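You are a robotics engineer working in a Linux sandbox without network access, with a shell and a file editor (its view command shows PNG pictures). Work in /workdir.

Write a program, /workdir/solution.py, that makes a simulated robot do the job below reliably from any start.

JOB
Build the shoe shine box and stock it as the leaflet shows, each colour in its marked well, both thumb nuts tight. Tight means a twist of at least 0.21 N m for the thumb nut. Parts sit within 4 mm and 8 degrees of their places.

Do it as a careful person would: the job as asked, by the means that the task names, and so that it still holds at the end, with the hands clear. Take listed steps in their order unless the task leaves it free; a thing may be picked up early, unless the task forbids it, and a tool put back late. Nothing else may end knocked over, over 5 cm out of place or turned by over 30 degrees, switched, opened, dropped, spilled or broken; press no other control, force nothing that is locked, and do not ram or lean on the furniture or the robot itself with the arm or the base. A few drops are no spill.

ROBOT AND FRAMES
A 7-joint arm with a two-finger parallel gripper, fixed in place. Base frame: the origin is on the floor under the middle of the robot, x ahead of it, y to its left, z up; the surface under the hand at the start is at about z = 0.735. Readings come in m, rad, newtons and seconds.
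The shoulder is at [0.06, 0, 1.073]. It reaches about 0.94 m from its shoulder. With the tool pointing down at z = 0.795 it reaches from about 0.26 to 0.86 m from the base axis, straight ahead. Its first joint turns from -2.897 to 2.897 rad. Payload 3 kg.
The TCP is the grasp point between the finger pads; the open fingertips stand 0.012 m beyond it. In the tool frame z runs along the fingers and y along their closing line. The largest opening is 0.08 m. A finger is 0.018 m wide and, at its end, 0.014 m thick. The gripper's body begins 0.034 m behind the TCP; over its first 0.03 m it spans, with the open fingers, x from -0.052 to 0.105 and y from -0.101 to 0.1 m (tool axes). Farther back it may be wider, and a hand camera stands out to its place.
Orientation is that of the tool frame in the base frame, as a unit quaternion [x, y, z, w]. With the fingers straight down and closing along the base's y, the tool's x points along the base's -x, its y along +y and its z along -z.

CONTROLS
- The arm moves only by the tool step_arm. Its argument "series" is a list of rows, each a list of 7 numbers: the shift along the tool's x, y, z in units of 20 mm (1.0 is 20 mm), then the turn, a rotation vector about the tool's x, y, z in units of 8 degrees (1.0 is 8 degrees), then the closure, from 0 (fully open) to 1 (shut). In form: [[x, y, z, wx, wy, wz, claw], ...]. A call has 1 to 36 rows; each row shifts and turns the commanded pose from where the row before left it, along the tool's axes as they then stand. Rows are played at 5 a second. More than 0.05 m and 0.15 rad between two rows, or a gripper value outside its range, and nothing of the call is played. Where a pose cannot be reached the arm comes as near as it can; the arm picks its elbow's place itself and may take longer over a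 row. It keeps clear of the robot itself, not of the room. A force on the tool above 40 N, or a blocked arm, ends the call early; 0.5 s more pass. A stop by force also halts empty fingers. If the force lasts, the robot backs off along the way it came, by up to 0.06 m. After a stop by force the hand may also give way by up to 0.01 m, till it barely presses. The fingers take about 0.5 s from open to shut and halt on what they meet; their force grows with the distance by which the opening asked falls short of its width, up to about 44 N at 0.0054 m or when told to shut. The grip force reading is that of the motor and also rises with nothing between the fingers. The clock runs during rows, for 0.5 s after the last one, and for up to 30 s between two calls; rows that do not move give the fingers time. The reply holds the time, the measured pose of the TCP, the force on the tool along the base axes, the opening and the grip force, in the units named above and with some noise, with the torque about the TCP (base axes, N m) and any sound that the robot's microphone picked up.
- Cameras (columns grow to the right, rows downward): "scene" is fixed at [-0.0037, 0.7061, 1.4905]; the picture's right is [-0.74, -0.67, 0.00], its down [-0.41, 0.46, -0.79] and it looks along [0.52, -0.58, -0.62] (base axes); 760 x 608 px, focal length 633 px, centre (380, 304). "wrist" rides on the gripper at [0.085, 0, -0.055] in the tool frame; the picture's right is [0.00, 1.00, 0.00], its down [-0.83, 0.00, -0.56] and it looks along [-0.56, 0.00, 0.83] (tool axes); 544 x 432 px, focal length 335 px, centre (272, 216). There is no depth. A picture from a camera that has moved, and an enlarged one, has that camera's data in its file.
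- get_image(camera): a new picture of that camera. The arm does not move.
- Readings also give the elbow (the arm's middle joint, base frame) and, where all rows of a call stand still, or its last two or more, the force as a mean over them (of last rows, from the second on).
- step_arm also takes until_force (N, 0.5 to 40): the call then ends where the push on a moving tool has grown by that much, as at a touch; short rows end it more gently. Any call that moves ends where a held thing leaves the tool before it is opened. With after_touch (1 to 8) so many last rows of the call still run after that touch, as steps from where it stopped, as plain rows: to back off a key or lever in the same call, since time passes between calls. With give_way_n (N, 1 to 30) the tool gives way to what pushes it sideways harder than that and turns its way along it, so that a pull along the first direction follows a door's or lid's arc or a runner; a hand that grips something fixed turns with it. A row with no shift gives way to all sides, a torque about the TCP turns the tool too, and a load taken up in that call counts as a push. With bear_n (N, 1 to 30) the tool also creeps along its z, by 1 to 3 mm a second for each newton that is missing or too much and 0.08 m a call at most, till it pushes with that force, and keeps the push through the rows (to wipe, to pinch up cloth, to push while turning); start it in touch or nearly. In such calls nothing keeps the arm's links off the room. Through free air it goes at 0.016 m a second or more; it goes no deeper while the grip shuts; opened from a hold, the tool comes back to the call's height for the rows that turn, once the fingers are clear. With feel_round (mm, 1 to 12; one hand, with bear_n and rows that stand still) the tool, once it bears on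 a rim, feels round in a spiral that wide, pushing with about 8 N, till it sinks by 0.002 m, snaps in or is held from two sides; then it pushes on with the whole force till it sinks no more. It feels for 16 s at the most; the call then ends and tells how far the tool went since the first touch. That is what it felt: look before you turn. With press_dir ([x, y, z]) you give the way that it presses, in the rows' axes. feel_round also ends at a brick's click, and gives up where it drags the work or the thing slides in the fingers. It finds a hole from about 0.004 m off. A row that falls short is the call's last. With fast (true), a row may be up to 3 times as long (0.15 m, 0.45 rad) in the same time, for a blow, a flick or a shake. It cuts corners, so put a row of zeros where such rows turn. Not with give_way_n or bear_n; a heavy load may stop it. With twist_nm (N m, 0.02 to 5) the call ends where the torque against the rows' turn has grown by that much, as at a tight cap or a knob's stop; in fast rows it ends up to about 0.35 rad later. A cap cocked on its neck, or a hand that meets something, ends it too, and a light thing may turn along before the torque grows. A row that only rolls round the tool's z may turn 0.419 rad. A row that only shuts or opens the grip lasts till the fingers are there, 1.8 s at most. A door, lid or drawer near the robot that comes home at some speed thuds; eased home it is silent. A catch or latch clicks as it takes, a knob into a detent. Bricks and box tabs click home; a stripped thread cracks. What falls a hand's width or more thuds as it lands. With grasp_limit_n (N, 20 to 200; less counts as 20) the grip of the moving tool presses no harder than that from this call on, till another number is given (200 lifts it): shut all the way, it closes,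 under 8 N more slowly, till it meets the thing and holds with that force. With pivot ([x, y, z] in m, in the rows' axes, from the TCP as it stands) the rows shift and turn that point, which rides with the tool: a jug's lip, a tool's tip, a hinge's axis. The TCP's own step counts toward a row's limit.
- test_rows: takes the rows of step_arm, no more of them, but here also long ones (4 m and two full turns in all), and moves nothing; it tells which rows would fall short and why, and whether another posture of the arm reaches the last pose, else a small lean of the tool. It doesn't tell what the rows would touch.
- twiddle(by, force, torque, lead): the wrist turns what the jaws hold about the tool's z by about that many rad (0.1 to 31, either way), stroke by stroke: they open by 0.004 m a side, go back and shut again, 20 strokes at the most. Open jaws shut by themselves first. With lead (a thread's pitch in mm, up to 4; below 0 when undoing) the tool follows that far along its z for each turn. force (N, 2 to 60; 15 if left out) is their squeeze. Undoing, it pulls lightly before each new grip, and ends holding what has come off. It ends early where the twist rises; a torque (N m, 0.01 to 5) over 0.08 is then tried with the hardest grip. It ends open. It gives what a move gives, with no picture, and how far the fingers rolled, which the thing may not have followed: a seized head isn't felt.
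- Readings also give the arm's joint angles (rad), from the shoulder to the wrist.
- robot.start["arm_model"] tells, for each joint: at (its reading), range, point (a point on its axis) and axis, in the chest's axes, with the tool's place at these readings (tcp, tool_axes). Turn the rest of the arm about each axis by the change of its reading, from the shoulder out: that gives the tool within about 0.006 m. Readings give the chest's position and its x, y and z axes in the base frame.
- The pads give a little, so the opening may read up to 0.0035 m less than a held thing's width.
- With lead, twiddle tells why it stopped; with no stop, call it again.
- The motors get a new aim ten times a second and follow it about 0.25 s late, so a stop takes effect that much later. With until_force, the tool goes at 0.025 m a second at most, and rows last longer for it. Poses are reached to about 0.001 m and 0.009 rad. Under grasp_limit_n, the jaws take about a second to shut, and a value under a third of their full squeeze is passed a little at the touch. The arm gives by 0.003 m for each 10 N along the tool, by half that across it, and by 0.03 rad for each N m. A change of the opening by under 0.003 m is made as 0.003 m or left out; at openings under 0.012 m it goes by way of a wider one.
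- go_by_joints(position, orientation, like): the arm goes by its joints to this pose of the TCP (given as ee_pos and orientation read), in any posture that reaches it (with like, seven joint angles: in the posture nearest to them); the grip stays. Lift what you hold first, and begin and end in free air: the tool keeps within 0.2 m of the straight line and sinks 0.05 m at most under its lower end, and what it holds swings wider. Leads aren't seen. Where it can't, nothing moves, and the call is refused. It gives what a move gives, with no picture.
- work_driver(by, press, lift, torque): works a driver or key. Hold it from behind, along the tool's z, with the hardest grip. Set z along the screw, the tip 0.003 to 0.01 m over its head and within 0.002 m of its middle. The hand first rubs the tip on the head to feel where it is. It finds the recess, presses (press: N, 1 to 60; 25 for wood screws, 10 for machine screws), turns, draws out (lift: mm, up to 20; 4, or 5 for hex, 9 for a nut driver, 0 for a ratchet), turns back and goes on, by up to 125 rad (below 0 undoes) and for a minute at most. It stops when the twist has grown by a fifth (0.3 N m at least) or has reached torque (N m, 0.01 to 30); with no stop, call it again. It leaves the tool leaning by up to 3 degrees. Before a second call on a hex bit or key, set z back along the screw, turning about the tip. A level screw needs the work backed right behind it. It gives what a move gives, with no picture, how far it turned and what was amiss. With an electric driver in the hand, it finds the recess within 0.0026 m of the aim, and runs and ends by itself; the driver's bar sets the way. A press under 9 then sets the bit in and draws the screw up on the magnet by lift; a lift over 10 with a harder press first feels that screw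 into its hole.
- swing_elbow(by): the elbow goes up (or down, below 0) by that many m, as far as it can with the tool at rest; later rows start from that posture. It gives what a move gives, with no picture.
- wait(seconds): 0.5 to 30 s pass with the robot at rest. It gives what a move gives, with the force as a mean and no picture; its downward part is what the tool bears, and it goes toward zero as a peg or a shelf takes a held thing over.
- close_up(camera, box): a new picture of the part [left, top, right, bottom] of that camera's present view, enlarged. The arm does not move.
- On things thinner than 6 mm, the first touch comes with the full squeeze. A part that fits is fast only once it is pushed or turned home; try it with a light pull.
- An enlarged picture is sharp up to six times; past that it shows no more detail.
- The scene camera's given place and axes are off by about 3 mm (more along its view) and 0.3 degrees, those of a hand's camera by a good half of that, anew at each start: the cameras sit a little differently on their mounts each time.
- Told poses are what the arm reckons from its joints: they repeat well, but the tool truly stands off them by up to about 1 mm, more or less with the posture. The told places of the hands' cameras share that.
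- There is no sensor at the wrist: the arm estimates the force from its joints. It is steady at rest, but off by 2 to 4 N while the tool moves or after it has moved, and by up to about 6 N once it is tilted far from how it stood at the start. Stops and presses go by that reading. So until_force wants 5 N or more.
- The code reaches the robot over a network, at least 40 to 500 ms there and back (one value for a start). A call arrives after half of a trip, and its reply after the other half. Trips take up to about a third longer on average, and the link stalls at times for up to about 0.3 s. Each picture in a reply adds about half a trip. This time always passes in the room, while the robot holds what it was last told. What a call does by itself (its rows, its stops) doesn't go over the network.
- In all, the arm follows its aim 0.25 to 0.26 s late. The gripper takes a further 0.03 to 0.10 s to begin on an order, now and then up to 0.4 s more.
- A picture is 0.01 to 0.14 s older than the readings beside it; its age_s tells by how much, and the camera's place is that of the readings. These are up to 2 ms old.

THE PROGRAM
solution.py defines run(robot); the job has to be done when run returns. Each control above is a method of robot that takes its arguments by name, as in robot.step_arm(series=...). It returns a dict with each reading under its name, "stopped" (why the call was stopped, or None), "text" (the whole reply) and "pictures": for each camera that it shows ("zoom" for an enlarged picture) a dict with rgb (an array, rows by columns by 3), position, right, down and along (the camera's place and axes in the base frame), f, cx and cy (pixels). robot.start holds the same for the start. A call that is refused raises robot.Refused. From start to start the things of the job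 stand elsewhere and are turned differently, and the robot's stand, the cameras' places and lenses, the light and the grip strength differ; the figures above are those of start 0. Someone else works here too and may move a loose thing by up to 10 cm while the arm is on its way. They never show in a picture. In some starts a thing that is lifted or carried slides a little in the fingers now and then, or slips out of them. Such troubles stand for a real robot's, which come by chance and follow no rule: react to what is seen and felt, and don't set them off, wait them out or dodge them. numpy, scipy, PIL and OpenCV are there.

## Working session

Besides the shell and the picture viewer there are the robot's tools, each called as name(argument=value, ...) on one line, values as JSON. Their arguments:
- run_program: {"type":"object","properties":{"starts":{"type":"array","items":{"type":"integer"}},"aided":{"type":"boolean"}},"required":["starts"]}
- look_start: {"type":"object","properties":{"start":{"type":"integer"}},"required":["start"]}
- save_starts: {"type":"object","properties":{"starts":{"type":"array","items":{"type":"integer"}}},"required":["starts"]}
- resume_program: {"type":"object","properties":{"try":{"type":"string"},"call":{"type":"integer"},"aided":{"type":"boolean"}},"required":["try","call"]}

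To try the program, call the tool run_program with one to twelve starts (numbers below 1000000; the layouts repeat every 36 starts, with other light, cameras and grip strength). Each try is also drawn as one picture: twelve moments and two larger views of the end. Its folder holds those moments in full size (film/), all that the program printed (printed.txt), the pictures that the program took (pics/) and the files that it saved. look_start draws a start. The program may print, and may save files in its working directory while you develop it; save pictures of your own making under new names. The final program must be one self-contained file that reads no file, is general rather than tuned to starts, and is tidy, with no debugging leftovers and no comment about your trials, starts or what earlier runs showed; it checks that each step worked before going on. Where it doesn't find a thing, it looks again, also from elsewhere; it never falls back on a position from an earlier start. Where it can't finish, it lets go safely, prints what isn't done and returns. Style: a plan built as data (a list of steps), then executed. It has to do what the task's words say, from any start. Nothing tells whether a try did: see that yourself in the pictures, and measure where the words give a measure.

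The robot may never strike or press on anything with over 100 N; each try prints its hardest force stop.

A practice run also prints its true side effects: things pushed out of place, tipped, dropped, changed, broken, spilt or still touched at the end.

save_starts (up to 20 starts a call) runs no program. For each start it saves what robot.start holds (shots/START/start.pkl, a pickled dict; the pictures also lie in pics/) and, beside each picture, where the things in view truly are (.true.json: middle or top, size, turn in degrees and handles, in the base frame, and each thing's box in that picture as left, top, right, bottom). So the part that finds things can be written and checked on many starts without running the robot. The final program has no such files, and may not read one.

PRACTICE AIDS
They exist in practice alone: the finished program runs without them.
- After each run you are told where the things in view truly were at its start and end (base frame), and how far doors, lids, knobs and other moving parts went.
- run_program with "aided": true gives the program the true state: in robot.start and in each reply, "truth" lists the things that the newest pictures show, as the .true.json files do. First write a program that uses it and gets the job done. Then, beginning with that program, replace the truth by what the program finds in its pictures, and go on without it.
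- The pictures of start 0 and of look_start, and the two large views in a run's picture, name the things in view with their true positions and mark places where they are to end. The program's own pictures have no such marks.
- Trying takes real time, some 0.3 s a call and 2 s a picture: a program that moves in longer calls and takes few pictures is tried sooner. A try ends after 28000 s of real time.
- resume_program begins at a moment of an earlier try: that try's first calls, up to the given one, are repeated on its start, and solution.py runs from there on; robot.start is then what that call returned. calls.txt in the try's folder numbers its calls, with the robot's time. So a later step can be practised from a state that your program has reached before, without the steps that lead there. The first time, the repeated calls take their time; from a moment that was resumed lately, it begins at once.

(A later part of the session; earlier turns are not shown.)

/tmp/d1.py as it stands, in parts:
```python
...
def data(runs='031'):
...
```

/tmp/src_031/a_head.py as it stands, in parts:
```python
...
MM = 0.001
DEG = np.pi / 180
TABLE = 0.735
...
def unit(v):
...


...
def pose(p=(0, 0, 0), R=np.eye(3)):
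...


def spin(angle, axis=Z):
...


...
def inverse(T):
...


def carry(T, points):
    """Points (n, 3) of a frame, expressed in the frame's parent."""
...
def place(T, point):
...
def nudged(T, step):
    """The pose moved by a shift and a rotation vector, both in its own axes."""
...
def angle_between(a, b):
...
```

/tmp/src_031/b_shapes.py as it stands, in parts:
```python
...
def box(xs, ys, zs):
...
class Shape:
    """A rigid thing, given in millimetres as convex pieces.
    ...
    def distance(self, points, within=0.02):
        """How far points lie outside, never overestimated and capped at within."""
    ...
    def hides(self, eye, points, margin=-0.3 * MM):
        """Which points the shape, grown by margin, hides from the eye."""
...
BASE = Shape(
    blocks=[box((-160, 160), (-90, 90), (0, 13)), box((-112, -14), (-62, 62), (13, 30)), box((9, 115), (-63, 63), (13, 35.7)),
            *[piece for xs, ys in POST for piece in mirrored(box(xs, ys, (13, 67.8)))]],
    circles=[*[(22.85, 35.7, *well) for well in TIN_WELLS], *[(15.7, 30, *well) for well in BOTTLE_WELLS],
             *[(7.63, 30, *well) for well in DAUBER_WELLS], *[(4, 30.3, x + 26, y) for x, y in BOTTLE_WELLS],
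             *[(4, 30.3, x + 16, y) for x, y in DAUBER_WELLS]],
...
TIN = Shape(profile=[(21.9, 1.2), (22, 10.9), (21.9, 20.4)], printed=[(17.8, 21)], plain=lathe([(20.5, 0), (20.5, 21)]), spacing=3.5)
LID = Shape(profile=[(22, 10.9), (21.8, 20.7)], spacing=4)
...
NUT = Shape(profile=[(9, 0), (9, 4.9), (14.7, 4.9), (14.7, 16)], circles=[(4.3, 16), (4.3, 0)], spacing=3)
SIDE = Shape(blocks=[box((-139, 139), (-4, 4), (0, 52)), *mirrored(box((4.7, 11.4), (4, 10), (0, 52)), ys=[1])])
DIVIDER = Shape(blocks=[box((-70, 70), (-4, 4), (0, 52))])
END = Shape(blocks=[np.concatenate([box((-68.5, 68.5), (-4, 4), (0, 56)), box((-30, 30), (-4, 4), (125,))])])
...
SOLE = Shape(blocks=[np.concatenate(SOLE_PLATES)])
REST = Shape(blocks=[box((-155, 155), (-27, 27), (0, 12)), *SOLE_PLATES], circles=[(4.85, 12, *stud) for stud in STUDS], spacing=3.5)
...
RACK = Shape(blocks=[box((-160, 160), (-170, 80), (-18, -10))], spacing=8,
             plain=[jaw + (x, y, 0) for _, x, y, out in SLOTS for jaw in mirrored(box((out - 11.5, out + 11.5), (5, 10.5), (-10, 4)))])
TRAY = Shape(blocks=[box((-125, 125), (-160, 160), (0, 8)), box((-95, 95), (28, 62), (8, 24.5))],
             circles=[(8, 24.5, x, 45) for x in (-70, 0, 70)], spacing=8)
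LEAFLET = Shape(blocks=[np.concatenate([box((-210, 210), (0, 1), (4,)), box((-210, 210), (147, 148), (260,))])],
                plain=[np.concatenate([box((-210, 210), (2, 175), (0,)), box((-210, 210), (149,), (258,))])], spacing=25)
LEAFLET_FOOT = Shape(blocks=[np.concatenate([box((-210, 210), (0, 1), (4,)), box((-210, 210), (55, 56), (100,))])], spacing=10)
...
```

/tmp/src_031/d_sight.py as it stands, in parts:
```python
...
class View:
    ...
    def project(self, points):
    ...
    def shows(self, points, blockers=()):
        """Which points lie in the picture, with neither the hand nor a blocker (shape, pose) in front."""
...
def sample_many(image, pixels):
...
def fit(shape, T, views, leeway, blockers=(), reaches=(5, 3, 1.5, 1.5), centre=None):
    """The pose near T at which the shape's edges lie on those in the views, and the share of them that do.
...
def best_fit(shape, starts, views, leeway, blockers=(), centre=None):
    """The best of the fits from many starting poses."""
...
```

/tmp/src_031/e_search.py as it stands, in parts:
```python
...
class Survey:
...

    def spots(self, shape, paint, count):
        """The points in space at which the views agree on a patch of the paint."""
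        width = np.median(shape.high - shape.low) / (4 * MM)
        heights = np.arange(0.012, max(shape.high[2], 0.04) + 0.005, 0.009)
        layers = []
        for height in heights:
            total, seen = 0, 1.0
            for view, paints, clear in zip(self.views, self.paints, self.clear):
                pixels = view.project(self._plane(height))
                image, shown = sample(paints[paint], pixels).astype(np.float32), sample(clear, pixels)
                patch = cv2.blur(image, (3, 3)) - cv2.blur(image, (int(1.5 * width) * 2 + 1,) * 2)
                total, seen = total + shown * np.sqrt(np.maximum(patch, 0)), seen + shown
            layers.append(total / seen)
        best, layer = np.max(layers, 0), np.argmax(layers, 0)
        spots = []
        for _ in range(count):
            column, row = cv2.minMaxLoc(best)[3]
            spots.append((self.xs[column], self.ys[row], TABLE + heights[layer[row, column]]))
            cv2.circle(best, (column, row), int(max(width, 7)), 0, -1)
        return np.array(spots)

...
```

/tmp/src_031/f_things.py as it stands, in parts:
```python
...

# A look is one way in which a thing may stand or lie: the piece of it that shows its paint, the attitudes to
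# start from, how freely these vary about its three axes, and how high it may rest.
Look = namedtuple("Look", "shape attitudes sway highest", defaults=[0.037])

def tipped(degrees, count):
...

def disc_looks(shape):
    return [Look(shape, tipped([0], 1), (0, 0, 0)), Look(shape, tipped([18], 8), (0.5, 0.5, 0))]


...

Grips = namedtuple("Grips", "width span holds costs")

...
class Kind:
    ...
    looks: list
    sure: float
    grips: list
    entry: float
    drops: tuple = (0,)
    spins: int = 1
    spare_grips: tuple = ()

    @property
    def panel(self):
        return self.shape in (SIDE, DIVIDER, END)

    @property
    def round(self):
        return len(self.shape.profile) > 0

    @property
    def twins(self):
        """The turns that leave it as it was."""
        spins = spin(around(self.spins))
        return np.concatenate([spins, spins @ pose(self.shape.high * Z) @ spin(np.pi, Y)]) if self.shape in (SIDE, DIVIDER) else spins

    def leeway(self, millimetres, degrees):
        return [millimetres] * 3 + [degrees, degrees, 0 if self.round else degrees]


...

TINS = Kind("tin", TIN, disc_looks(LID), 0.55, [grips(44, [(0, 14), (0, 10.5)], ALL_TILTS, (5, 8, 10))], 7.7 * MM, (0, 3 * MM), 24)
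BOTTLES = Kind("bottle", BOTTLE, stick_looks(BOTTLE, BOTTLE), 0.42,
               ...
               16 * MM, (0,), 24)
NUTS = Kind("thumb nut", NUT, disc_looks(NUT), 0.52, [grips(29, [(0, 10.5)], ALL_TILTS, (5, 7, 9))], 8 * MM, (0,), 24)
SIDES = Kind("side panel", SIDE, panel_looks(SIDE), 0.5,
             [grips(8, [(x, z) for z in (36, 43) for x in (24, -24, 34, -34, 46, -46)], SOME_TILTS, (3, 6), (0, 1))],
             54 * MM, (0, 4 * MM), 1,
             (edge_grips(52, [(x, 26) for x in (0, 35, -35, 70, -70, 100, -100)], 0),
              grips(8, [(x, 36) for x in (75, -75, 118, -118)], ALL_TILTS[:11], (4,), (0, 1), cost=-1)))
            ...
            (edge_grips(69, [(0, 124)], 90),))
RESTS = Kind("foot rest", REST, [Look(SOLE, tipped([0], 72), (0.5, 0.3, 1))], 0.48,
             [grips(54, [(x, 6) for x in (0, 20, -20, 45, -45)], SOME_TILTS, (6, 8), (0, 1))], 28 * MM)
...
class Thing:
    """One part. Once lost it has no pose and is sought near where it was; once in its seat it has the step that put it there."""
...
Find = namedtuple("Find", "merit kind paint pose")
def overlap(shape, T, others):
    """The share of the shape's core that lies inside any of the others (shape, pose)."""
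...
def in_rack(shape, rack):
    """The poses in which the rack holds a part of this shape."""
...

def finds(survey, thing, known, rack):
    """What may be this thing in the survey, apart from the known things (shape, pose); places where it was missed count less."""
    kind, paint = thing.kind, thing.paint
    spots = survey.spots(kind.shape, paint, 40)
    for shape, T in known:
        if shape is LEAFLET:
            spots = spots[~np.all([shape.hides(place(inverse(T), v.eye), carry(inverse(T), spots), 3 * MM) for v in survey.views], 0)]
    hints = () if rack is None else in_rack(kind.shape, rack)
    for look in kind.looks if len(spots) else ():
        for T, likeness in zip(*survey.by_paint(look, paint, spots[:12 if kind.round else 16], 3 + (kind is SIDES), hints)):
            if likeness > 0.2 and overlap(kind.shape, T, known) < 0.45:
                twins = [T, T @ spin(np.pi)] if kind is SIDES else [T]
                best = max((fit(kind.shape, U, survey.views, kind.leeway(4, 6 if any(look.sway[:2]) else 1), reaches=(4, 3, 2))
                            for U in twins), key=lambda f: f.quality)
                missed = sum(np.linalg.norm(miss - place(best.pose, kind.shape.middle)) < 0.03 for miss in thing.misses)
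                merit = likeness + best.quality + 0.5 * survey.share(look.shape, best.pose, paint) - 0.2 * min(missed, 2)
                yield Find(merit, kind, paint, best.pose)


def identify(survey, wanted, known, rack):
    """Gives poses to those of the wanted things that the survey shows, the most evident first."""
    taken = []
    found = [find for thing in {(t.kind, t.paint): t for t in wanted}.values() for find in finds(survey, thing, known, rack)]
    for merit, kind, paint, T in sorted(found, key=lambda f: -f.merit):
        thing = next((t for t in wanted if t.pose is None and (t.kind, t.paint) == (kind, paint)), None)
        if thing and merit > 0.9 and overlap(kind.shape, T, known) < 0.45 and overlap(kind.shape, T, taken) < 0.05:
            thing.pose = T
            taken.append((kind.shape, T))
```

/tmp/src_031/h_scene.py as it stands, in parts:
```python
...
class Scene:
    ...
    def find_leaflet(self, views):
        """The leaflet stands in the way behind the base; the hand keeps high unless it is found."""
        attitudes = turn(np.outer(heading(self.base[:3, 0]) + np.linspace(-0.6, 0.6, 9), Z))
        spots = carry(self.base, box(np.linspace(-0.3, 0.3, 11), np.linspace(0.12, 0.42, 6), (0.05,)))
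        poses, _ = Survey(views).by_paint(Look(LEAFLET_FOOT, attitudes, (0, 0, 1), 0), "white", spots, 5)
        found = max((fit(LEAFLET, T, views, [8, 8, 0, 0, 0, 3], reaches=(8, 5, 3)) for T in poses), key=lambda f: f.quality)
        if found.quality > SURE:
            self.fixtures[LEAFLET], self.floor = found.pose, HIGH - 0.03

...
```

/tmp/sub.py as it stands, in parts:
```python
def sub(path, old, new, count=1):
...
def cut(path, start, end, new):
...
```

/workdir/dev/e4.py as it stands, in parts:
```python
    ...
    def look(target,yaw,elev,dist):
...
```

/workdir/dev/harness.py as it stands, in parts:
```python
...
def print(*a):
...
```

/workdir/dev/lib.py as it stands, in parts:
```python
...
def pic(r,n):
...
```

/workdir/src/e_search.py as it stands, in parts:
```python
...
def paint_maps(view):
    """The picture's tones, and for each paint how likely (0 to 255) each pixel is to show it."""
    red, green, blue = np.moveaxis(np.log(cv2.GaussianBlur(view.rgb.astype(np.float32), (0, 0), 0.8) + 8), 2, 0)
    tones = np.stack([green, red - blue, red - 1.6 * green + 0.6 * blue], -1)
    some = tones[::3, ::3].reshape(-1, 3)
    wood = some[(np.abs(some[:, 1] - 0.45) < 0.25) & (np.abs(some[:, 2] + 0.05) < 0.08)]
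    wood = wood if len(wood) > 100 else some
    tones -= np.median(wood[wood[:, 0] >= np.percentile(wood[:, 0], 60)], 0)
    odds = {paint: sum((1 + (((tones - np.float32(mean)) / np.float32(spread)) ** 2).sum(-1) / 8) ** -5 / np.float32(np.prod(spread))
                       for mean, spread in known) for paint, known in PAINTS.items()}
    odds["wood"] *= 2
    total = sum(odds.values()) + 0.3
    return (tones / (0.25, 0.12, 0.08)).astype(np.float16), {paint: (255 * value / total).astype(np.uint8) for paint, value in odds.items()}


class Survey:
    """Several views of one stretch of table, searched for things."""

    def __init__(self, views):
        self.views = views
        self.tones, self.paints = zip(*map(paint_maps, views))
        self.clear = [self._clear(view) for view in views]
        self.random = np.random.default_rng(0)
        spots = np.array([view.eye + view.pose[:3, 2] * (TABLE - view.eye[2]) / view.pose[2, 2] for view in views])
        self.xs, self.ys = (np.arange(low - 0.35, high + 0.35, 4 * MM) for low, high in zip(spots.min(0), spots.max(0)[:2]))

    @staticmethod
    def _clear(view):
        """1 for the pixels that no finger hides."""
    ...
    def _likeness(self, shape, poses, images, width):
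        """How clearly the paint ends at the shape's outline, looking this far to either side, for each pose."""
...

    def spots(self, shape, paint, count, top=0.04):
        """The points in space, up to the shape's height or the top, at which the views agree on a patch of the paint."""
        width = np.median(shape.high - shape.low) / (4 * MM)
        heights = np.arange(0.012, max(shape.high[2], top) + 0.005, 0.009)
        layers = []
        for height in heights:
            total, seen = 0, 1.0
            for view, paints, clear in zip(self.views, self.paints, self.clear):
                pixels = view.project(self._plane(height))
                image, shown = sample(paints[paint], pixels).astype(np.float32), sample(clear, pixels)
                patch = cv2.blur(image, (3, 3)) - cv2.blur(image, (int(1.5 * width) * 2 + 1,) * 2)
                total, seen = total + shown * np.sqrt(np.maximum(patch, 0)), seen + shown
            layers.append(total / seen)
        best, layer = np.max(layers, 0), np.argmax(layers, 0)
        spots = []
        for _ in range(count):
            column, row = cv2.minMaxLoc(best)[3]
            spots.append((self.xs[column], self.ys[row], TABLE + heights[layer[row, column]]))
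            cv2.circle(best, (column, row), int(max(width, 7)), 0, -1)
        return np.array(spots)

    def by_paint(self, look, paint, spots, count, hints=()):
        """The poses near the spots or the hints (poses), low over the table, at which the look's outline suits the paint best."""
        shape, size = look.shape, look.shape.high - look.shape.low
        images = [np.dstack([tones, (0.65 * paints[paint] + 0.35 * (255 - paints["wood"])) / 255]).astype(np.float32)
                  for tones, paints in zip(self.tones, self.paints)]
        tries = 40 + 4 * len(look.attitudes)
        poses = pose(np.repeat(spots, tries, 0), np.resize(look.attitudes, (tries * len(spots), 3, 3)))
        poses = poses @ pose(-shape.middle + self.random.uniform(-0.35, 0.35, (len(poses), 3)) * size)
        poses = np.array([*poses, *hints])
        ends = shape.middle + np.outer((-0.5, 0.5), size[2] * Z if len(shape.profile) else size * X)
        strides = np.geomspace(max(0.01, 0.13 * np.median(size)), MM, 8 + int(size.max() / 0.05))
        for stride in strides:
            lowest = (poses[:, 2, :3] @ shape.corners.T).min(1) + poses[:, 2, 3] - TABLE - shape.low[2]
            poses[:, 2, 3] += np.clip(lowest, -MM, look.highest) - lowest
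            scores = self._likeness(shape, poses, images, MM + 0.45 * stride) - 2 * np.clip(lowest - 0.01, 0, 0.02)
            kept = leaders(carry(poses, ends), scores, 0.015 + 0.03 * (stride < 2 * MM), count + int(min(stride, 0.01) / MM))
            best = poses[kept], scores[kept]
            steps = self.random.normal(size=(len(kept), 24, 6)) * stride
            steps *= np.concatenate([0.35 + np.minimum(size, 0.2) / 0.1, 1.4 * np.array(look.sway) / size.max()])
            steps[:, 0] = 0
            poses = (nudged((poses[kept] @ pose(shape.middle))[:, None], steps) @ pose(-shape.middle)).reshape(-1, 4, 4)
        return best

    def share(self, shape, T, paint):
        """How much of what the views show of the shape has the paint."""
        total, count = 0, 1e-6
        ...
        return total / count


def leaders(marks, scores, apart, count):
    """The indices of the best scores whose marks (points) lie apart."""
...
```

View /tmp/a.jpg

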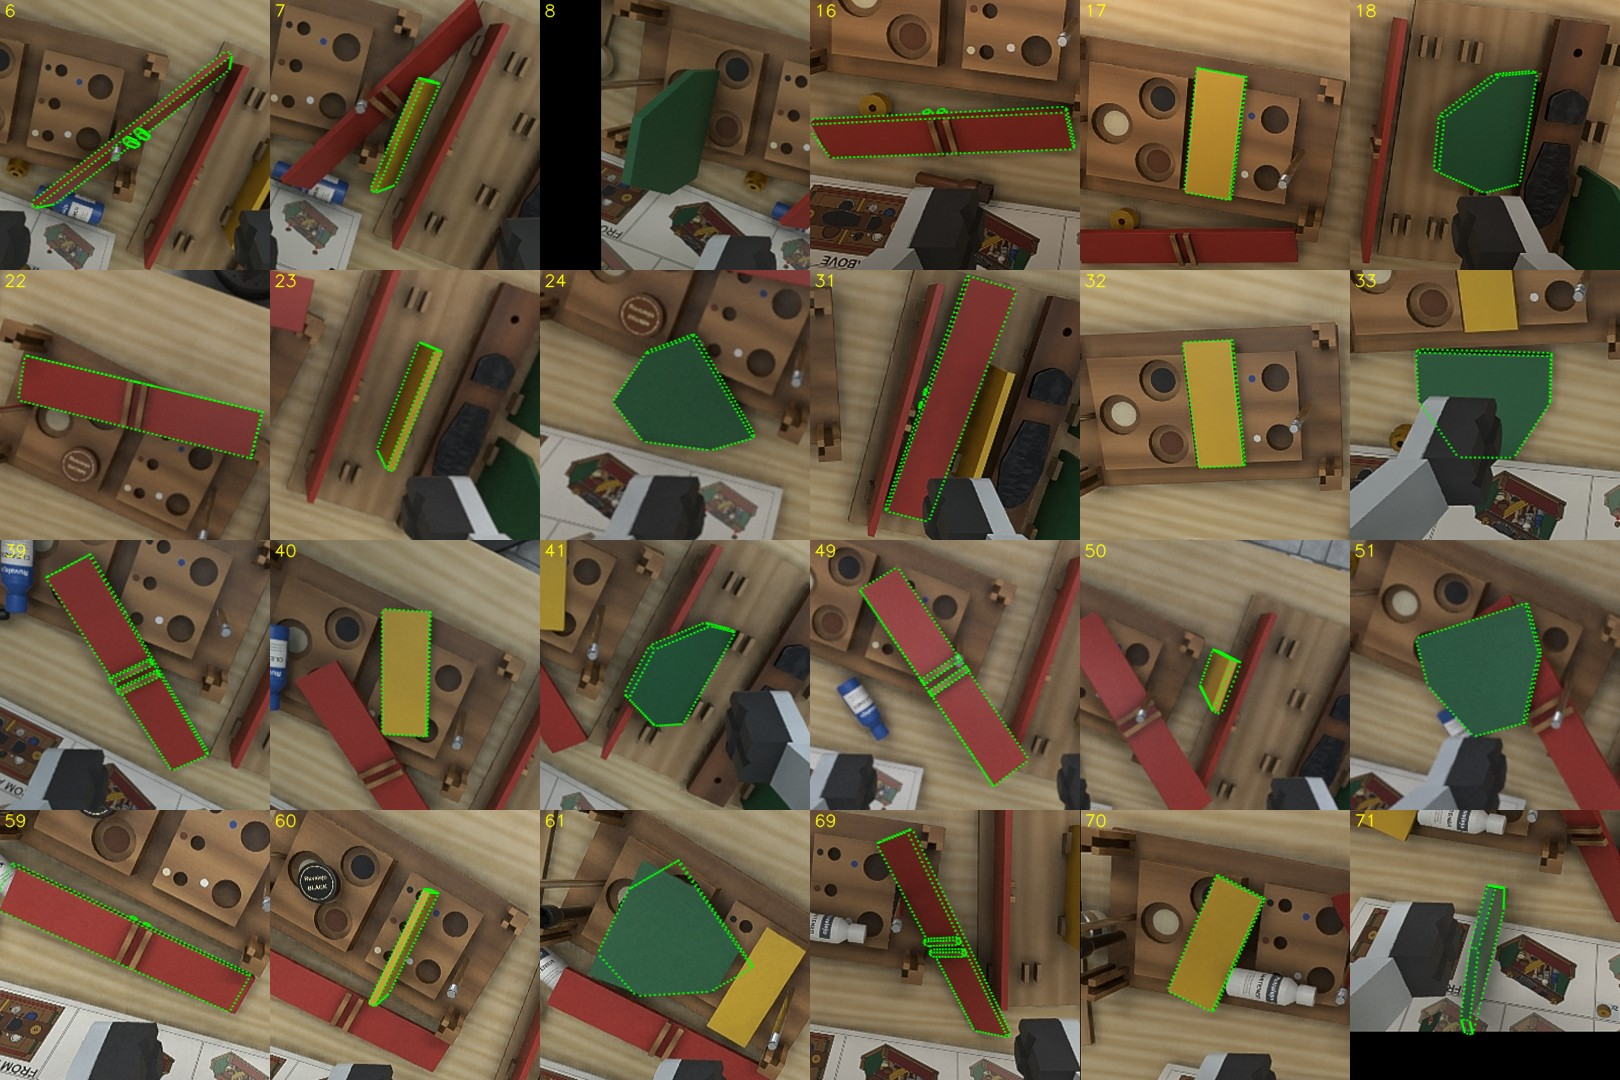

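```bash
cd /workdir; python - <<'E'
import sys; sys.path.insert(0,'/tmp')
from sub import *
f='src/e_search.py'
sub(f,'''    total = sum(odds.values()) + 0.3
''','''    total = sum(odds.values()) + 0.3
    odds["steel"] = odds["white"] + odds["black"]
''')
sub(f,'''    """Several views of one stretch of table, searched for things."""

    def __init__(self, views):
        self.views = views
''','''    """Several views of one stretch of table, searched for things that rest no higher than the top."""

    def __init__(self, views, top=0.037):
        self.views, self.top = views, top
''')
cut(f,'    def spots(self','        layers = []','''    def spots(self, shape, paint, count):
        """The points in space at which the views agree on a patch of the paint."""
        width = np.median(shape.high - shape.low) / (4 * MM)
        heights = np.arange(0.012, max(shape.high[2], self.top) + 0.008, 0.009)
''')
sub(f,'layers.append(total / seen)','layers.append(total / seen * (1 - height))')
cut(f,'    def by_paint(self','    def share(self','''    def _scatter(self, shape, spots, attitudes, tries):
        """Poses in these attitudes at which the shape takes in one of the spots."""
        poses = pose(np.repeat(spots, tries, 0), np.resize(attitudes, (tries * len(spots), 3, 3)))
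        return poses @ pose(-shape.middle + self.random.uniform(-0.35, 0.35, (len(poses), 3)) * (shape.high - shape.low))

    def _ground(self, shape, poses):
        """Brings the poses between the table and the top, and returns how high they were."""
        lowest = (poses[:, 2, :3] @ shape.corners.T).min(1) + poses[:, 2, 3] - TABLE - shape.low[2]
        poses[:, 2, 3] += np.clip(lowest, -MM, self.top) - lowest
        return lowest

    def _vary(self, shape, poses, spread, count):
        """For each pose, itself and some random ones near it."""
        steps = self.random.normal(size=(len(poses), count, 6)) * spread
        steps[:, 0] = 0
        return (nudged((poses @ pose(shape.middle))[:, None], steps) @ pose(-shape.middle)).reshape(-1, 4, 4)

    def _images(self, paint):
        return [np.dstack([tones, (0.65 * paints[paint] + 0.35 * (255 - paints["wood"])) / 255]).astype(np.float32)
                for tones, paints in zip(self.tones, self.paints)]

    def by_paint(self, look, paint, spots, count, hints=()):
        """The poses near the spots or the hints (poses) at which the look's outline suits the paint best, and how well."""
        shape, size, images = look.shape, look.shape.high - look.shape.low, self._images(paint)
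        poses = np.array([*self._scatter(shape, spots, look.attitudes, 40 + 4 * len(look.attitudes)), *hints])
        ends = shape.middle + np.outer((-0.5, 0.5), size[2] * Z if len(shape.profile) else size * X)
        spread = np.concatenate([0.35 + np.minimum(size, 0.2) / 0.1, 1.4 * np.array(look.sway) / size.max()])
        for stride in np.geomspace(max(0.01, 0.13 * np.median(size)), MM, 8 + int(size.max() / 0.05)):
            scores = -2 * np.clip(self._ground(shape, poses) - 0.01, 0, 0.02)
            scores += self._likeness(shape, poses, images, MM + 0.45 * stride)
            kept = leaders(carry(poses, ends), scores, 0.015 + 0.03 * (stride < 2 * MM), count + int(min(stride, 0.01) / MM))
            best = poses[kept], scores[kept]
            poses = self._vary(shape, poses[kept], stride * spread, 24)
        return best

    def _cover(self, shape, poses, images, count):
        """The sum of the images over the shape's silhouette, in units of its largest face as seen from 0.4 m."""
        points, poses, total = self.random.permutation(shape.skin)[:count].astype(np.float32), poses.astype(np.float32), 0
        for view, image in zip(self.views, images):
            rays, faces = place(inverse(poses), view.eye) - shape.middle, 1 / (shape.high - shape.low)
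            area = np.abs(unit(rays)) @ faces / faces.max() * 0.4 ** 2 / (rays ** 2).sum(1)
            total = total + area * sample_many(image, view.project(carry(poses, points))).mean(1)
        return total / len(self.views)

    def by_cover(self, shape, paint, spots, count, known):
        """The poses, in any attitude, at which a panel covers most of the paint that the known things (shape, pose) leave."""
        images = [(paints[paint] / np.float32(255) - 0.45) * clear for paints, clear in zip(self.paints, self.clear)]
        for view, image in zip(self.views, images):
            for other, T in known:
                outline = cv2.convexHull(view.project(carry(T, other.skin + MM * other.normals)).astype(np.int32))
                np.minimum(image, cv2.fillConvexPoly(np.ones_like(image), outline, 0), out=image)
        size = shape.high - shape.low
        spread = np.concatenate([np.ones(3), 1.4 / np.sqrt((size ** 2).sum() - size ** 2)])
        poses, brood = self._scatter(shape, spots, Rotation.random(2400, self.random).as_matrix(), 2400 // len(spots)), 1
        for stride, survivors in zip(np.geomspace(0.016, 0.8 * MM, 24), np.geomspace(200, count, 24).round().astype(int)):
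            blurred = [cv2.GaussianBlur(image, (0, 0), min(stride * view.f / 0.8, 8)) for view, image in zip(self.views, images)]
            self._ground(shape, poses)
            scores = self._cover(shape, poses, blurred, 120 if stride > 3 * MM else 400)
            kept = scores.reshape(-1, brood).argmax(1) + np.arange(0, len(scores), brood)
            best, brood = poses[kept[np.argsort(-scores[kept])[:survivors]]], 16
            poses = self._vary(shape, best, stride * spread, brood)
        return best, self._likeness(shape, best, self._images(paint), 1.5 * MM)

''')
sub('src/h_scene.py','Survey(views).by_paint(Look(LEAFLET_FOOT, attitudes, (0, 0, 1), 0)','Survey(views, 0).by_paint(Look(LEAFLET_FOOT, attitudes, (0, 0, 1))')
sub('src/f_things.py','''# A look is one way in which a thing may stand or lie: the piece of it that shows its paint, the attitudes to
# start from, how freely these vary about its three axes, and how high it may rest.
Look = namedtuple("Look", "shape attitudes sway highest", defaults=[0.037])''','''# A look is one way in which a thing may stand or lie: the piece of it that shows, the attitudes to start from,
# how freely these vary about its three axes, and the paint that shows if it isn't the thing's own.
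Look = namedtuple("Look", "shape attitudes sway paint", defaults=[None])''')
E
cat > /tmp/d3.py <<'E'
import sys; sys.path.insert(0,'/tmp')
from d1 import *
D=data(); ims=[];lb=[]
for i,e in enumerate(D):
    k=e['kind']
    if not k.panel or 'true' not in e or (len(sys.argv)>2 and str(i) not in sys.argv[2:]): continue
    V=[pic(e['run'],n) for n in e[sys.argv[1]]]; t0=time.time()
    S=Survey(V,0.12); c=np.array(e['true']['centre'])
    known=[t.solid for t in V[0].things if t.pose is not None and t.paint==e['paint']]
    spots=S.spots(k.shape,e['paint'],8) if sys.argv[1]=='first' else c[None]+0.01
    P,sc=S.by_cover(k.shape,e['paint'],spots,6,known); t1=time.time()
    F=[max((fit(k.shape,U,V,k.leeway(4,6),reaches=(5,4,3,2)) for U in ([T,T@spin(np.pi)] if k is SIDES else [T])),key=lambda f:f.quality) for T in P]
    b=max(range(len(F)),key=lambda j:F[j].quality+sc[j])
    err=lambda T:np.linalg.norm(place(T,k.shape.middle)-c)/MM
    print(i,k.name[:4],'t %.1f %.1f'%(t1-t0,time.time()-t1),'best',b,'err %.0f'%err(F[b].pose),'%.2f/%.2f'%(sc[b],F[b].quality),' '.join('%.0f'%err(f.pose) for s,f in zip(sc,F)))
E
python /tmp/d3.py first > /tmp/o1 & python /tmp/d3.py near > /tmp/o2; wait; paste /tmp/o1 /tmp/o2
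```

```text
6 side t 1.1 0.5 best 0 err 1 0.53/0.73 1 1 1 6 6 1	6 side t 0.8 0.5 best 0 err 1 0.46/0.78 1 1 6 1 1 7
7 divi t 1.4 0.2 best 2 err 0 0.59/0.73 0 0 0 0 0 0	7 divi t 0.5 0.1 best 0 err 0 0.56/0.75 0 0 0 0 0 0
8 end  t 1.0 0.1 best 0 err 1 0.38/0.74 1 7 7 7 2 504	8 end  t 0.6 0.1 best 1 err 1 0.55/0.73 1 1 1 1 1 1
16 side t 1.1 0.7 best 1 err 5 0.38/0.65 15 5 19 13 21 17	16 side t 1.0 0.5 best 0 err 1 0.49/0.78 1 1 1 7 4 1
17 divi t 1.2 0.1 best 2 err 1 0.60/0.91 1 1 1 1 1 1	17 divi t 0.7 0.1 best 0 err 1 0.69/0.83 1 1 1 1 1 1
18 end  t 1.0 0.1 best 1 err 1 0.61/0.65 1 1 1 1 1 1	18 end  t 1.0 0.1 best 1 err 1 0.55/0.66 1 1 1 1 1 1
22 side t 1.0 0.6 best 0 err 6 0.46/0.68 6 6 14 13 7 40	22 side t 0.6 0.5 best 1 err 10 0.47/0.70 10 10 10 10 9 10
23 divi t 1.1 0.1 best 2 err 2 0.66/0.82 2 2 2 1 2 2	23 divi t 1.1 0.2 best 5 err 1 0.69/0.78 1 1 1 1 1 1
24 end  t 1.3 0.4 best 2 err 2 0.61/0.76 2 2 2 2 2 2	24 end  t 0.6 0.2 best 0 err 1 0.65/0.72 1 1 1 1 1 1
31 side t 1.0 0.6 best 1 err 0 0.40/0.75 3 0 0 0 0 4	31 side t 0.7 0.3 best 5 err 1 0.41/0.76 1 3 1 1 3 1
32 divi t 1.0 0.2 best 1 err 1 0.66/0.91 1 1 1 1 1 1	32 divi t 0.8 0.1 best 2 err 1 0.71/0.80 1 1 1 1 1 1
33 end  t 1.1 0.3 best 0 err 1 0.60/0.88 1 1 1 1 1 1	33 end  t 0.8 0.1 best 0 err 1 0.60/0.77 1 1 1 1 1 1
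39 side t 1.2 0.6 best 0 err 0 0.52/0.77 0 5 5 5 5 12	39 side t 1.0 0.3 best 3 err 0 0.49/0.80 5 6 10 0 6 6
40 divi t 1.1 0.2 best 0 err 1 0.65/0.85 1 1 1 1 1 1	40 divi t 0.8 0.1 best 1 err 1 0.67/0.81 1 1 1 1 1 1
41 end  t 1.3 0.2 best 0 err 1 0.54/0.69 1 1 1 1 1 1	41 end  t 0.8 0.1 best 3 err 1 0.59/0.69 1 1 1 1 1 1
49 side t 1.0 0.4 best 0 err 6 0.48/0.69 6 6 6 7 1 6	49 side t 0.7 0.3 best 1 err 6 0.44/0.67 6 6 1 6 6 6
50 divi t 0.9 0.1 best 5 err 14 0.56/0.61 7 14 14 14 7 14	50 divi t 1.0 0.1 best 2 err 1 0.54/0.78 13 13 1 13 13 13
51 end  t 0.7 0.1 best 1 err 1 0.53/0.73 1 1 1 1 1 1	51 end  t 0.6 0.1 best 3 err 1 0.51/0.77 1 1 1 1 1 1
59 side t 0.7 0.4 best 4 err 2 0.50/0.85 7 7 11 10 2 9	59 side t 0.7 0.3 best 1 err 6 0.45/0.80 9 6 9 8 9 8
60 divi t 0.6 0.1 best 0 err 1 0.69/0.85 1 1 1 1 2 2	60 divi t 0.6 0.2 best 0 err 2 0.71/0.84 2 2 2 2 2 2
61 end  t 0.7 0.1 best 0 err 1 0.62/0.74 1 1 1 1 1 1	61 end  t 0.7 0.1 best 1 err 1 0.54/0.79 1 1 1 1 1 1
69 side t 0.7 0.4 best 1 err 1 0.55/0.70 1 1 1 1 1 1	69 side t 0.7 0.4 best 1 err 1 0.51/0.73 1 1 1 1 1 1
70 divi t 0.7 0.1 best 0 err 1 0.57/0.79 1 1 1 1 1 1	70 divi t 1.0 0.2 best 2 err 2 0.67/0.82 2 2 2 2 2 2
71 end  t 0.7 0.1 best 0 err 1 0.41/0.81 1 19 19 19 1 7	71 end  t 0.7 0.1 best 3 err 2 0.49/0.75 2 2 11 2 11 15
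```

```bash
cd /workdir; python - <<'E'
import sys; sys.path.insert(0,'/tmp')
from sub import *
f='src/f_things.py'
cut(f,'def disc_looks','Grips = namedtuple','''def disc_looks(top, shape, underside):
    return [Look(top, tipped([0], 1), (0, 0, 0)), Look(top, tipped([18], 8), (0.5, 0.5, 0)), Look(top, tipped([50, 90], 12), (1, 1, 0)),
            Look(shape, tipped([180], 1), (0, 0, 0), underside), Look(shape, tipped([95, 130, 160], 12), (1, 1, 0), underside)]


def stick_looks(top, shape):
    return [Look(top, tipped([0], 1), (0, 0, 0)), Look(shape, tipped([65, 80, 90], 24), (1, 1, 0)),
            Look(shape, tipped([20, 45, 115, 145, 180], 12), (1, 1, 0))]


def panel_looks(shape):
    return [Look(shape, tipped([0], 48), (0, 0, 1))]


''')
sub(f,'disc_looks(LID)','disc_looks(LID, TIN, "steel")')
sub(f,'disc_looks(NUT)','disc_looks(NUT, NUT, None)')
sub(f,'''[Look(SOLE, tipped([0], 72), (0.5, 0.3, 1))], 0.48,''','''[Look(SOLE, tipped([0], 72), (0.5, 0.3, 1)), Look(SOLE, tipped([-60, -30, 30, 60], 36), (3, 1, 1))], 0.48,''')
cut(f,'def finds(','def identify','''def candidates(survey, thing, known, rack, tumbled):
    """Rough poses for the thing in the survey, each with its likeness and its look. The first two looks are the usual ones."""
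    kind, spots = thing.kind, {}
    for look in kind.looks if tumbled else kind.looks[:2]:
        paint = look.paint or thing.paint
        if paint not in spots:
            spots[paint] = survey.spots(kind.shape, paint, 40)
            for shape, T in known:
                points = carry(inverse(T), spots[paint])
                if shape is LEAFLET:
                    spots[paint] = spots[paint][~np.all([shape.hides(place(inverse(T), v.eye), points, 3 * MM) for v in survey.views], 0)]
                elif shape is not BASE:
                    spots[paint] = spots[paint][shape.distance(points) > MM]
        if len(spots[paint]):
            hints = () if rack is None else in_rack(kind.shape, rack)
            yield from zip(*survey.by_paint(look, paint, spots[paint][:14], 3 + (kind is SIDES), hints), itertools.repeat(look))
            if kind.panel:
                yield from zip(*survey.by_cover(kind.plate, paint, spots[paint][:8], 3, known), itertools.repeat(look))


def finds(survey, thing, known, rack, tumbled):
    """What may be this thing in the survey, apart from the known things (shape, pose); places where it was missed count less."""
    kind = thing.kind
    for T, likeness, look in candidates(survey, thing, known, rack, tumbled):
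        if likeness > 0.2 and overlap(kind.shape, T, known) < 0.45:
            leeway = kind.leeway(4, 1 if abs(T[2, 2]) > 0.9999 else 6)
            best = max((fit(kind.shape, U, survey.views, leeway, reaches=(4, 3, 2)) for U in kind.lookalikes(T)), key=lambda f: f.quality)
            missed = sum(np.linalg.norm(miss - place(best.pose, kind.shape.middle)) < 0.03 for miss in thing.misses)
            share = survey.share(look.shape, best.pose, look.paint or thing.paint)
            yield Find(likeness + best.quality + 0.5 * share - 0.2 * min(missed, 2), kind, thing.paint, best.pose)


''')
sub(f,'def identify(survey, wanted, known, rack):','def identify(survey, wanted, known, rack, tumbled):')
sub(f,'finds(survey, thing, known, rack)]','finds(survey, thing, known, rack, tumbled)]')
sub(f,'''    @property
    def round(self):''','''    @property
    def plate(self):
        """The painted part of a panel."""
        return SIDE_PLATE if self.shape is SIDE else self.shape

    @property
    def round(self):''')
sub(f,'''    def leeway(self''','''    def lookalikes(self, T):
        """The pose, and the turned one that has nearly the same outline."""
        middle = pose(self.shape.middle)
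        turned = {SIDE: spin(np.pi), REST: spin(np.pi), **dict.fromkeys((TIN, NUT), middle @ spin(np.pi, X) @ inverse(middle))}
        return [T, T @ turned[self.shape]] if self.shape in turned else [T]

    def leeway(self''')
sub('src/b_shapes.py','DIVIDER = Shape','SIDE_PLATE = Shape(blocks=[box((-139, 139), (-4, 4), (0, 52))])\nDIVIDER = Shape')
sub('src/e_search.py','''            for other, T in known:
                outline''','''            for other, T in [(other, T) for other, T in known if other.high[0] == shape.high[0]]:
                outline''')
E
cat > /tmp/d5.py <<'E'
import sys; sys.path.insert(0,'/tmp')
from d1 import *
D=data(); ims=[];lb=[]
for i,e in enumerate(D):
    k=e['kind']
    if k.panel or 'true' not in e or i%2!=int(sys.argv[1]) or i==5: continue
    V=[pic(e['run'],n) for n in e['first']]; t0=time.time()
    S=Survey(V,0.16); c=np.array(e['true']['centre'])
    known=[t.solid for t in V[0].things if t.pose is not None]+[(s,T) for s,T in V[0].fx.items() if s not in (RACK,TRAY)]
    F=sorted(finds(S,Thing(k,e['paint']),known,V[0].fx.get(RACK),True),key=lambda f:-f.merit)
    err=lambda T:np.linalg.norm(place(T,k.shape.middle)-c)/MM
    print(i,e['paint'],k.name[:4],'seen',sum(v.shows(c[None])[0] for v in V),'tilt',e['true']['tilt'],'t %.1f'%(time.time()-t0),' '.join('%.2f/%.0f/t%.0f'%(f.merit,err(f.pose),angle_between(f.pose[:3,2],Z)/DEG) for f in F[:5]))
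E
python /tmp/d5.py 0 > /tmp/o1 & python /tmp/d5.py 1 > /tmp/o2; wait; cat /tmp/o1 /tmp/o2 | sort -k3,3 -k1,1n
```

```text
2 blue bott seen 3 tilt 90 t 1.7 1.56/1/t91 1.25/30/t143 1.23/3/t92 1.21/15/t109 1.20/34/t47
12 white bott seen 3 tilt 0 t 1.5 1.51/2/t0 1.42/2/t0 1.22/591/t129 1.14/611/t105 1.12/551/t93
20 white bott seen 3 tilt 0 t 1.6 1.60/1/t0 1.55/1/t1 1.16/2/t174 0.86/247/t82 0.83/216/t105
27 blue bott seen 2 tilt 0 t 1.6 1.63/0/t0 1.62/0/t0 1.20/4/t163 1.01/11/t44 0.91/39/t78
37 blue bott seen 3 tilt 90 t 1.5 1.53/1/t91 1.43/1/t91 1.10/2/t88 1.09/16/t61 1.04/6/t48
45 blue bott seen 3 tilt 90 t 1.6 1.45/2/t92 1.42/2/t92 1.12/3/t89 1.03/2/t90 0.75/43/t3
55 white bott seen 3 tilt 87 t 1.5 1.72/2/t89 1.70/2/t89 1.42/21/t53 1.33/24/t56 0.98/152/t0
65 white bott seen 3 tilt 90 t 1.6 1.82/4/t92 1.57/7/t104 1.43/12/t54 0.92/32/t1 0.80/34/t1
3 black daub seen 3 tilt 95 t 1.7 1.70/1/t95 1.68/1/t96 1.05/23/t60 1.05/8/t96 0.99/429/t44
13 brown daub seen 2 tilt 85 t 1.6 1.45/2/t84 1.24/29/t47 1.23/30/t46 1.11/30/t143 0.97/28/t44
21 cream daub seen 3 tilt 0 t 1.5 1.16/153/t160 1.01/1/t1 0.95/162/t2 0.87/171/t81 0.71/282/t2
28 black daub seen 3 tilt 85 t 1.8 1.72/1/t85 1.42/36/t131 1.33/15/t53 1.25/2/t97 1.20/18/t44
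38 black daub seen 3 tilt 85 t 1.5 1.47/2/t85 1.23/21/t119 1.11/28/t137 0.81/190/t2 0.73/126/t2
46 brown daub seen 3 tilt 0 t 1.7 1.15/1/t1 1.11/1/t1 0.90/393/t83 0.86/369/t36 0.78/108/t2
56 black daub seen 3 tilt 0 t 1.1 1.41/1/t2 1.22/76/t1 1.18/5/t6 1.17/100/t60 1.03/241/t52
66 black daub seen 3 tilt 0 t 1.2 1.44/1/t1 1.18/15/t24 1.07/15/t19 1.01/126/t179 0.94/61/t1
9 black foot seen 2 tilt 2 t 2.5 1.27/1/t2 1.21/66/t4 0.95/61/t6 0.82/13/t10 0.82/12/t4
34 black foot seen 3 tilt 0 t 2.5 1.49/0/t1 1.47/0/t1 1.43/0/t1 1.42/0/t1
42 black foot seen 3 tilt 47 t 2.2 1.27/1/t48 1.23/1/t48 0.78/29/t6 0.77/18/t12
52 black foot seen 3 tilt 0 t 1.7 1.32/1/t0 1.32/1/t0 1.31/1/t0 1.29/1/t0
62 black foot seen 3 tilt 8 t 2.0 1.38/2/t8 1.36/2/t8 1.07/10/t11 1.01/13/t16 0.95/39/t10
72 black foot seen 3 tilt 0 t 1.9 1.48/1/t0 1.44/1/t0 1.44/1/t0 1.42/1/t0
4 yellow thum seen 3 tilt 144 t 1.6 1.69/1/t141 1.64/432/t1 1.57/433/t24 1.56/4/t37 1.53/433/t66
15 yellow thum seen 3 tilt 97 t 1.8 1.84/139/t2 1.84/139/t0 1.83/139/t0 1.73/2/t97 1.71/2/t96
30 yellow thum seen 3 tilt 0 t 1.6 1.85/1/t3 1.84/0/t0 1.84/0/t0 1.77/252/t179 1.75/252/t179
48 yellow thum seen 3 tilt 180 t 1.8 1.76/163/t1 1.75/163/t2 1.72/5/t1 1.71/5/t1 1.65/1/t178
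58 yellow thum seen 3 tilt 0 t 1.3 1.83/2/t1 1.81/2/t1 1.70/151/t90 1.68/152/t90 1.57/5/t31
67 yellow thum seen 3 tilt 0 t 1.5 1.83/2/t4 1.81/2/t3 1.78/2/t0 1.78/2/t0 1.57/5/t40
68 yellow thum seen 3 tilt 124 t 1.3 1.84/266/t1 1.83/266/t2 1.82/266/t1 1.65/2/t122 1.62/4/t57
0 black tin seen 3 tilt 180 t 1.6 1.49/3/t176 1.26/2/t123 1.04/312/t145 0.91/224/t180 0.75/285/t35
10 black tin seen 3 tilt 89 t 1.5 1.39/2/t91 1.05/470/t180 0.97/27/t96 0.94/471/t179 0.93/463/t179
11 brown tin seen 3 tilt 0 t 1.6 1.39/1/t0 1.34/3/t157 1.32/3/t18 1.23/406/t93 1.20/136/t110
19 brown tin seen 3 tilt 0 t 1.6 1.16/235/t129 1.14/498/t91 1.05/247/t121 1.01/348/t94 1.00/208/t81
25 cream tin seen 3 tilt 0 t 1.7 1.74/1/t1 1.60/2/t158 1.48/9/t142 1.31/397/t145 1.10/259/t91
26 black tin seen 3 tilt 0 t 1.6 1.77/1/t1 1.72/2/t158 1.70/2/t158 1.66/1/t1 1.50/1/t134
35 black tin seen 3 tilt 0 t 1.6 1.41/2/t2 1.38/5/t12 1.36/4/t147 1.30/2/t2 1.17/15/t47
36 brown tin seen 3 tilt 0 t 1.7 1.48/88/t158 1.32/89/t2 1.29/377/t90 1.16/332/t95 1.12/2/t1
43 cream tin seen 3 tilt 0 t 1.5 1.67/2/t177 1.65/2/t166 1.63/3/t167 1.30/372/t125 0.98/257/t177
44 black tin seen 3 tilt 0 t 1.8 1.51/1/t4 1.50/1/t4 1.44/1/t3 1.35/392/t100 1.34/1/t3
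53 black tin seen 3 tilt 0 t 1.4 1.56/2/t1 1.55/2/t1 1.48/1/t12 1.47/1/t13 1.36/1/t139
54 cream tin seen 3 tilt 19 t 1.2 1.58/218/t0 1.57/218/t2 1.55/3/t32 1.53/2/t178 1.36/5/t161
64 cream tin seen 3 tilt 157 t 1.2 1.37/1/t179 1.30/2/t170 1.22/457/t143 0.97/2/t176 0.97/1/t179
```

```bash
cd /workdir; cat > /tmp/d6.py <<'E'
import sys; sys.path.insert(0,'/tmp')
from d1 import *
D=data(); ims=[];lb=[]
for i,e in enumerate(D):
    k=e['kind']
    if k not in (TINS,NUTS) or 'true' not in e or i==5: continue
    V=[pic(e['run'],n) for n in e['near']]; t0=time.time(); c=np.array(e['true']['centre'])
    if len(V)<2: continue
    bl=[t.solid for t in V[0].things if t.pose is not None]+[(BASE,V[0].fx[BASE])]
    tilt=e['true']['tilt']
    starts=pose(c,tipped([tilt],12 if 5<tilt<175 else 1))@pose(-k.shape.middle)
    f=best_fit(k.shape,starts,V,k.leeway(2,3),bl)
    U=k.lookalikes(f.pose)[1]
    g=best_fit(k.shape,U@pose(np.outer([0,-5,5,-2.5,2.5],Z)*MM),V,k.leeway(4,6),bl)
    ev=lambda f:(f.quality-.4)*f.count
    print(i,e['paint'],k.name[:4],'tilt',tilt,'true q%.2f n%d e%.0f'%(f.quality,f.count,ev(f)),'flipped q%.2f n%d e%.0f t%.0f'%(g.quality,g.count,ev(g),angle_between(g.pose[:3,2],Z)/DEG))
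E
python /tmp/d6.py | sort -k3,3
```

```text
15 yellow thum tilt 97 true q0.74 n151 e52 flipped q0.55 n132 e20 t82
30 yellow thum tilt 0 true q0.78 n175 e67 flipped q0.40 n271 e-0 t180
4 yellow thum tilt 144 true q0.72 n260 e84 flipped q0.58 n175 e32 t36
48 yellow thum tilt 180 true q0.56 n261 e43 flipped q0.54 n164 e23 t0
58 yellow thum tilt 0 true q0.76 n176 e63 flipped q0.40 n273 e-1 t179
67 yellow thum tilt 0 true q0.69 n176 e51 flipped q0.34 n274 e-15 t179
68 yellow thum tilt 124 true q0.73 n238 e80 flipped q0.54 n162 e23 t57
0 black tin tilt 180 true q0.65 n219 e56 flipped q0.48 n305 e23 t0
10 black tin tilt 89 true q0.69 n224 e64 flipped q0.61 n231 e47 t89
11 brown tin tilt 0 true q0.71 n306 e95 flipped q0.64 n220 e52 t179
19 brown tin tilt 0 true q0.65 n250 e62 flipped q0.56 n164 e27 t177
25 cream tin tilt 0 true q0.83 n306 e130 flipped q0.77 n220 e82 t180
26 black tin tilt 0 true q0.76 n300 e108 flipped q0.70 n215 e65 t178
35 black tin tilt 0 true q0.79 n305 e119 flipped q0.74 n217 e75 t179
36 brown tin tilt 0 true q0.75 n278 e98 flipped q0.69 n191 e56 t178
43 cream tin tilt 0 true q0.81 n306 e124 flipped q0.75 n220 e77 t180
44 black tin tilt 0 true q0.70 n306 e92 flipped q0.64 n220 e53 t178
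53 black tin tilt 0 true q0.81 n304 e123 flipped q0.76 n220 e79 t179
54 cream tin tilt 19 true q0.82 n293 e122 flipped q0.77 n207 e77 t161
64 cream tin tilt 157 true q0.79 n186 e72 flipped q0.57 n260 e44 t24
```

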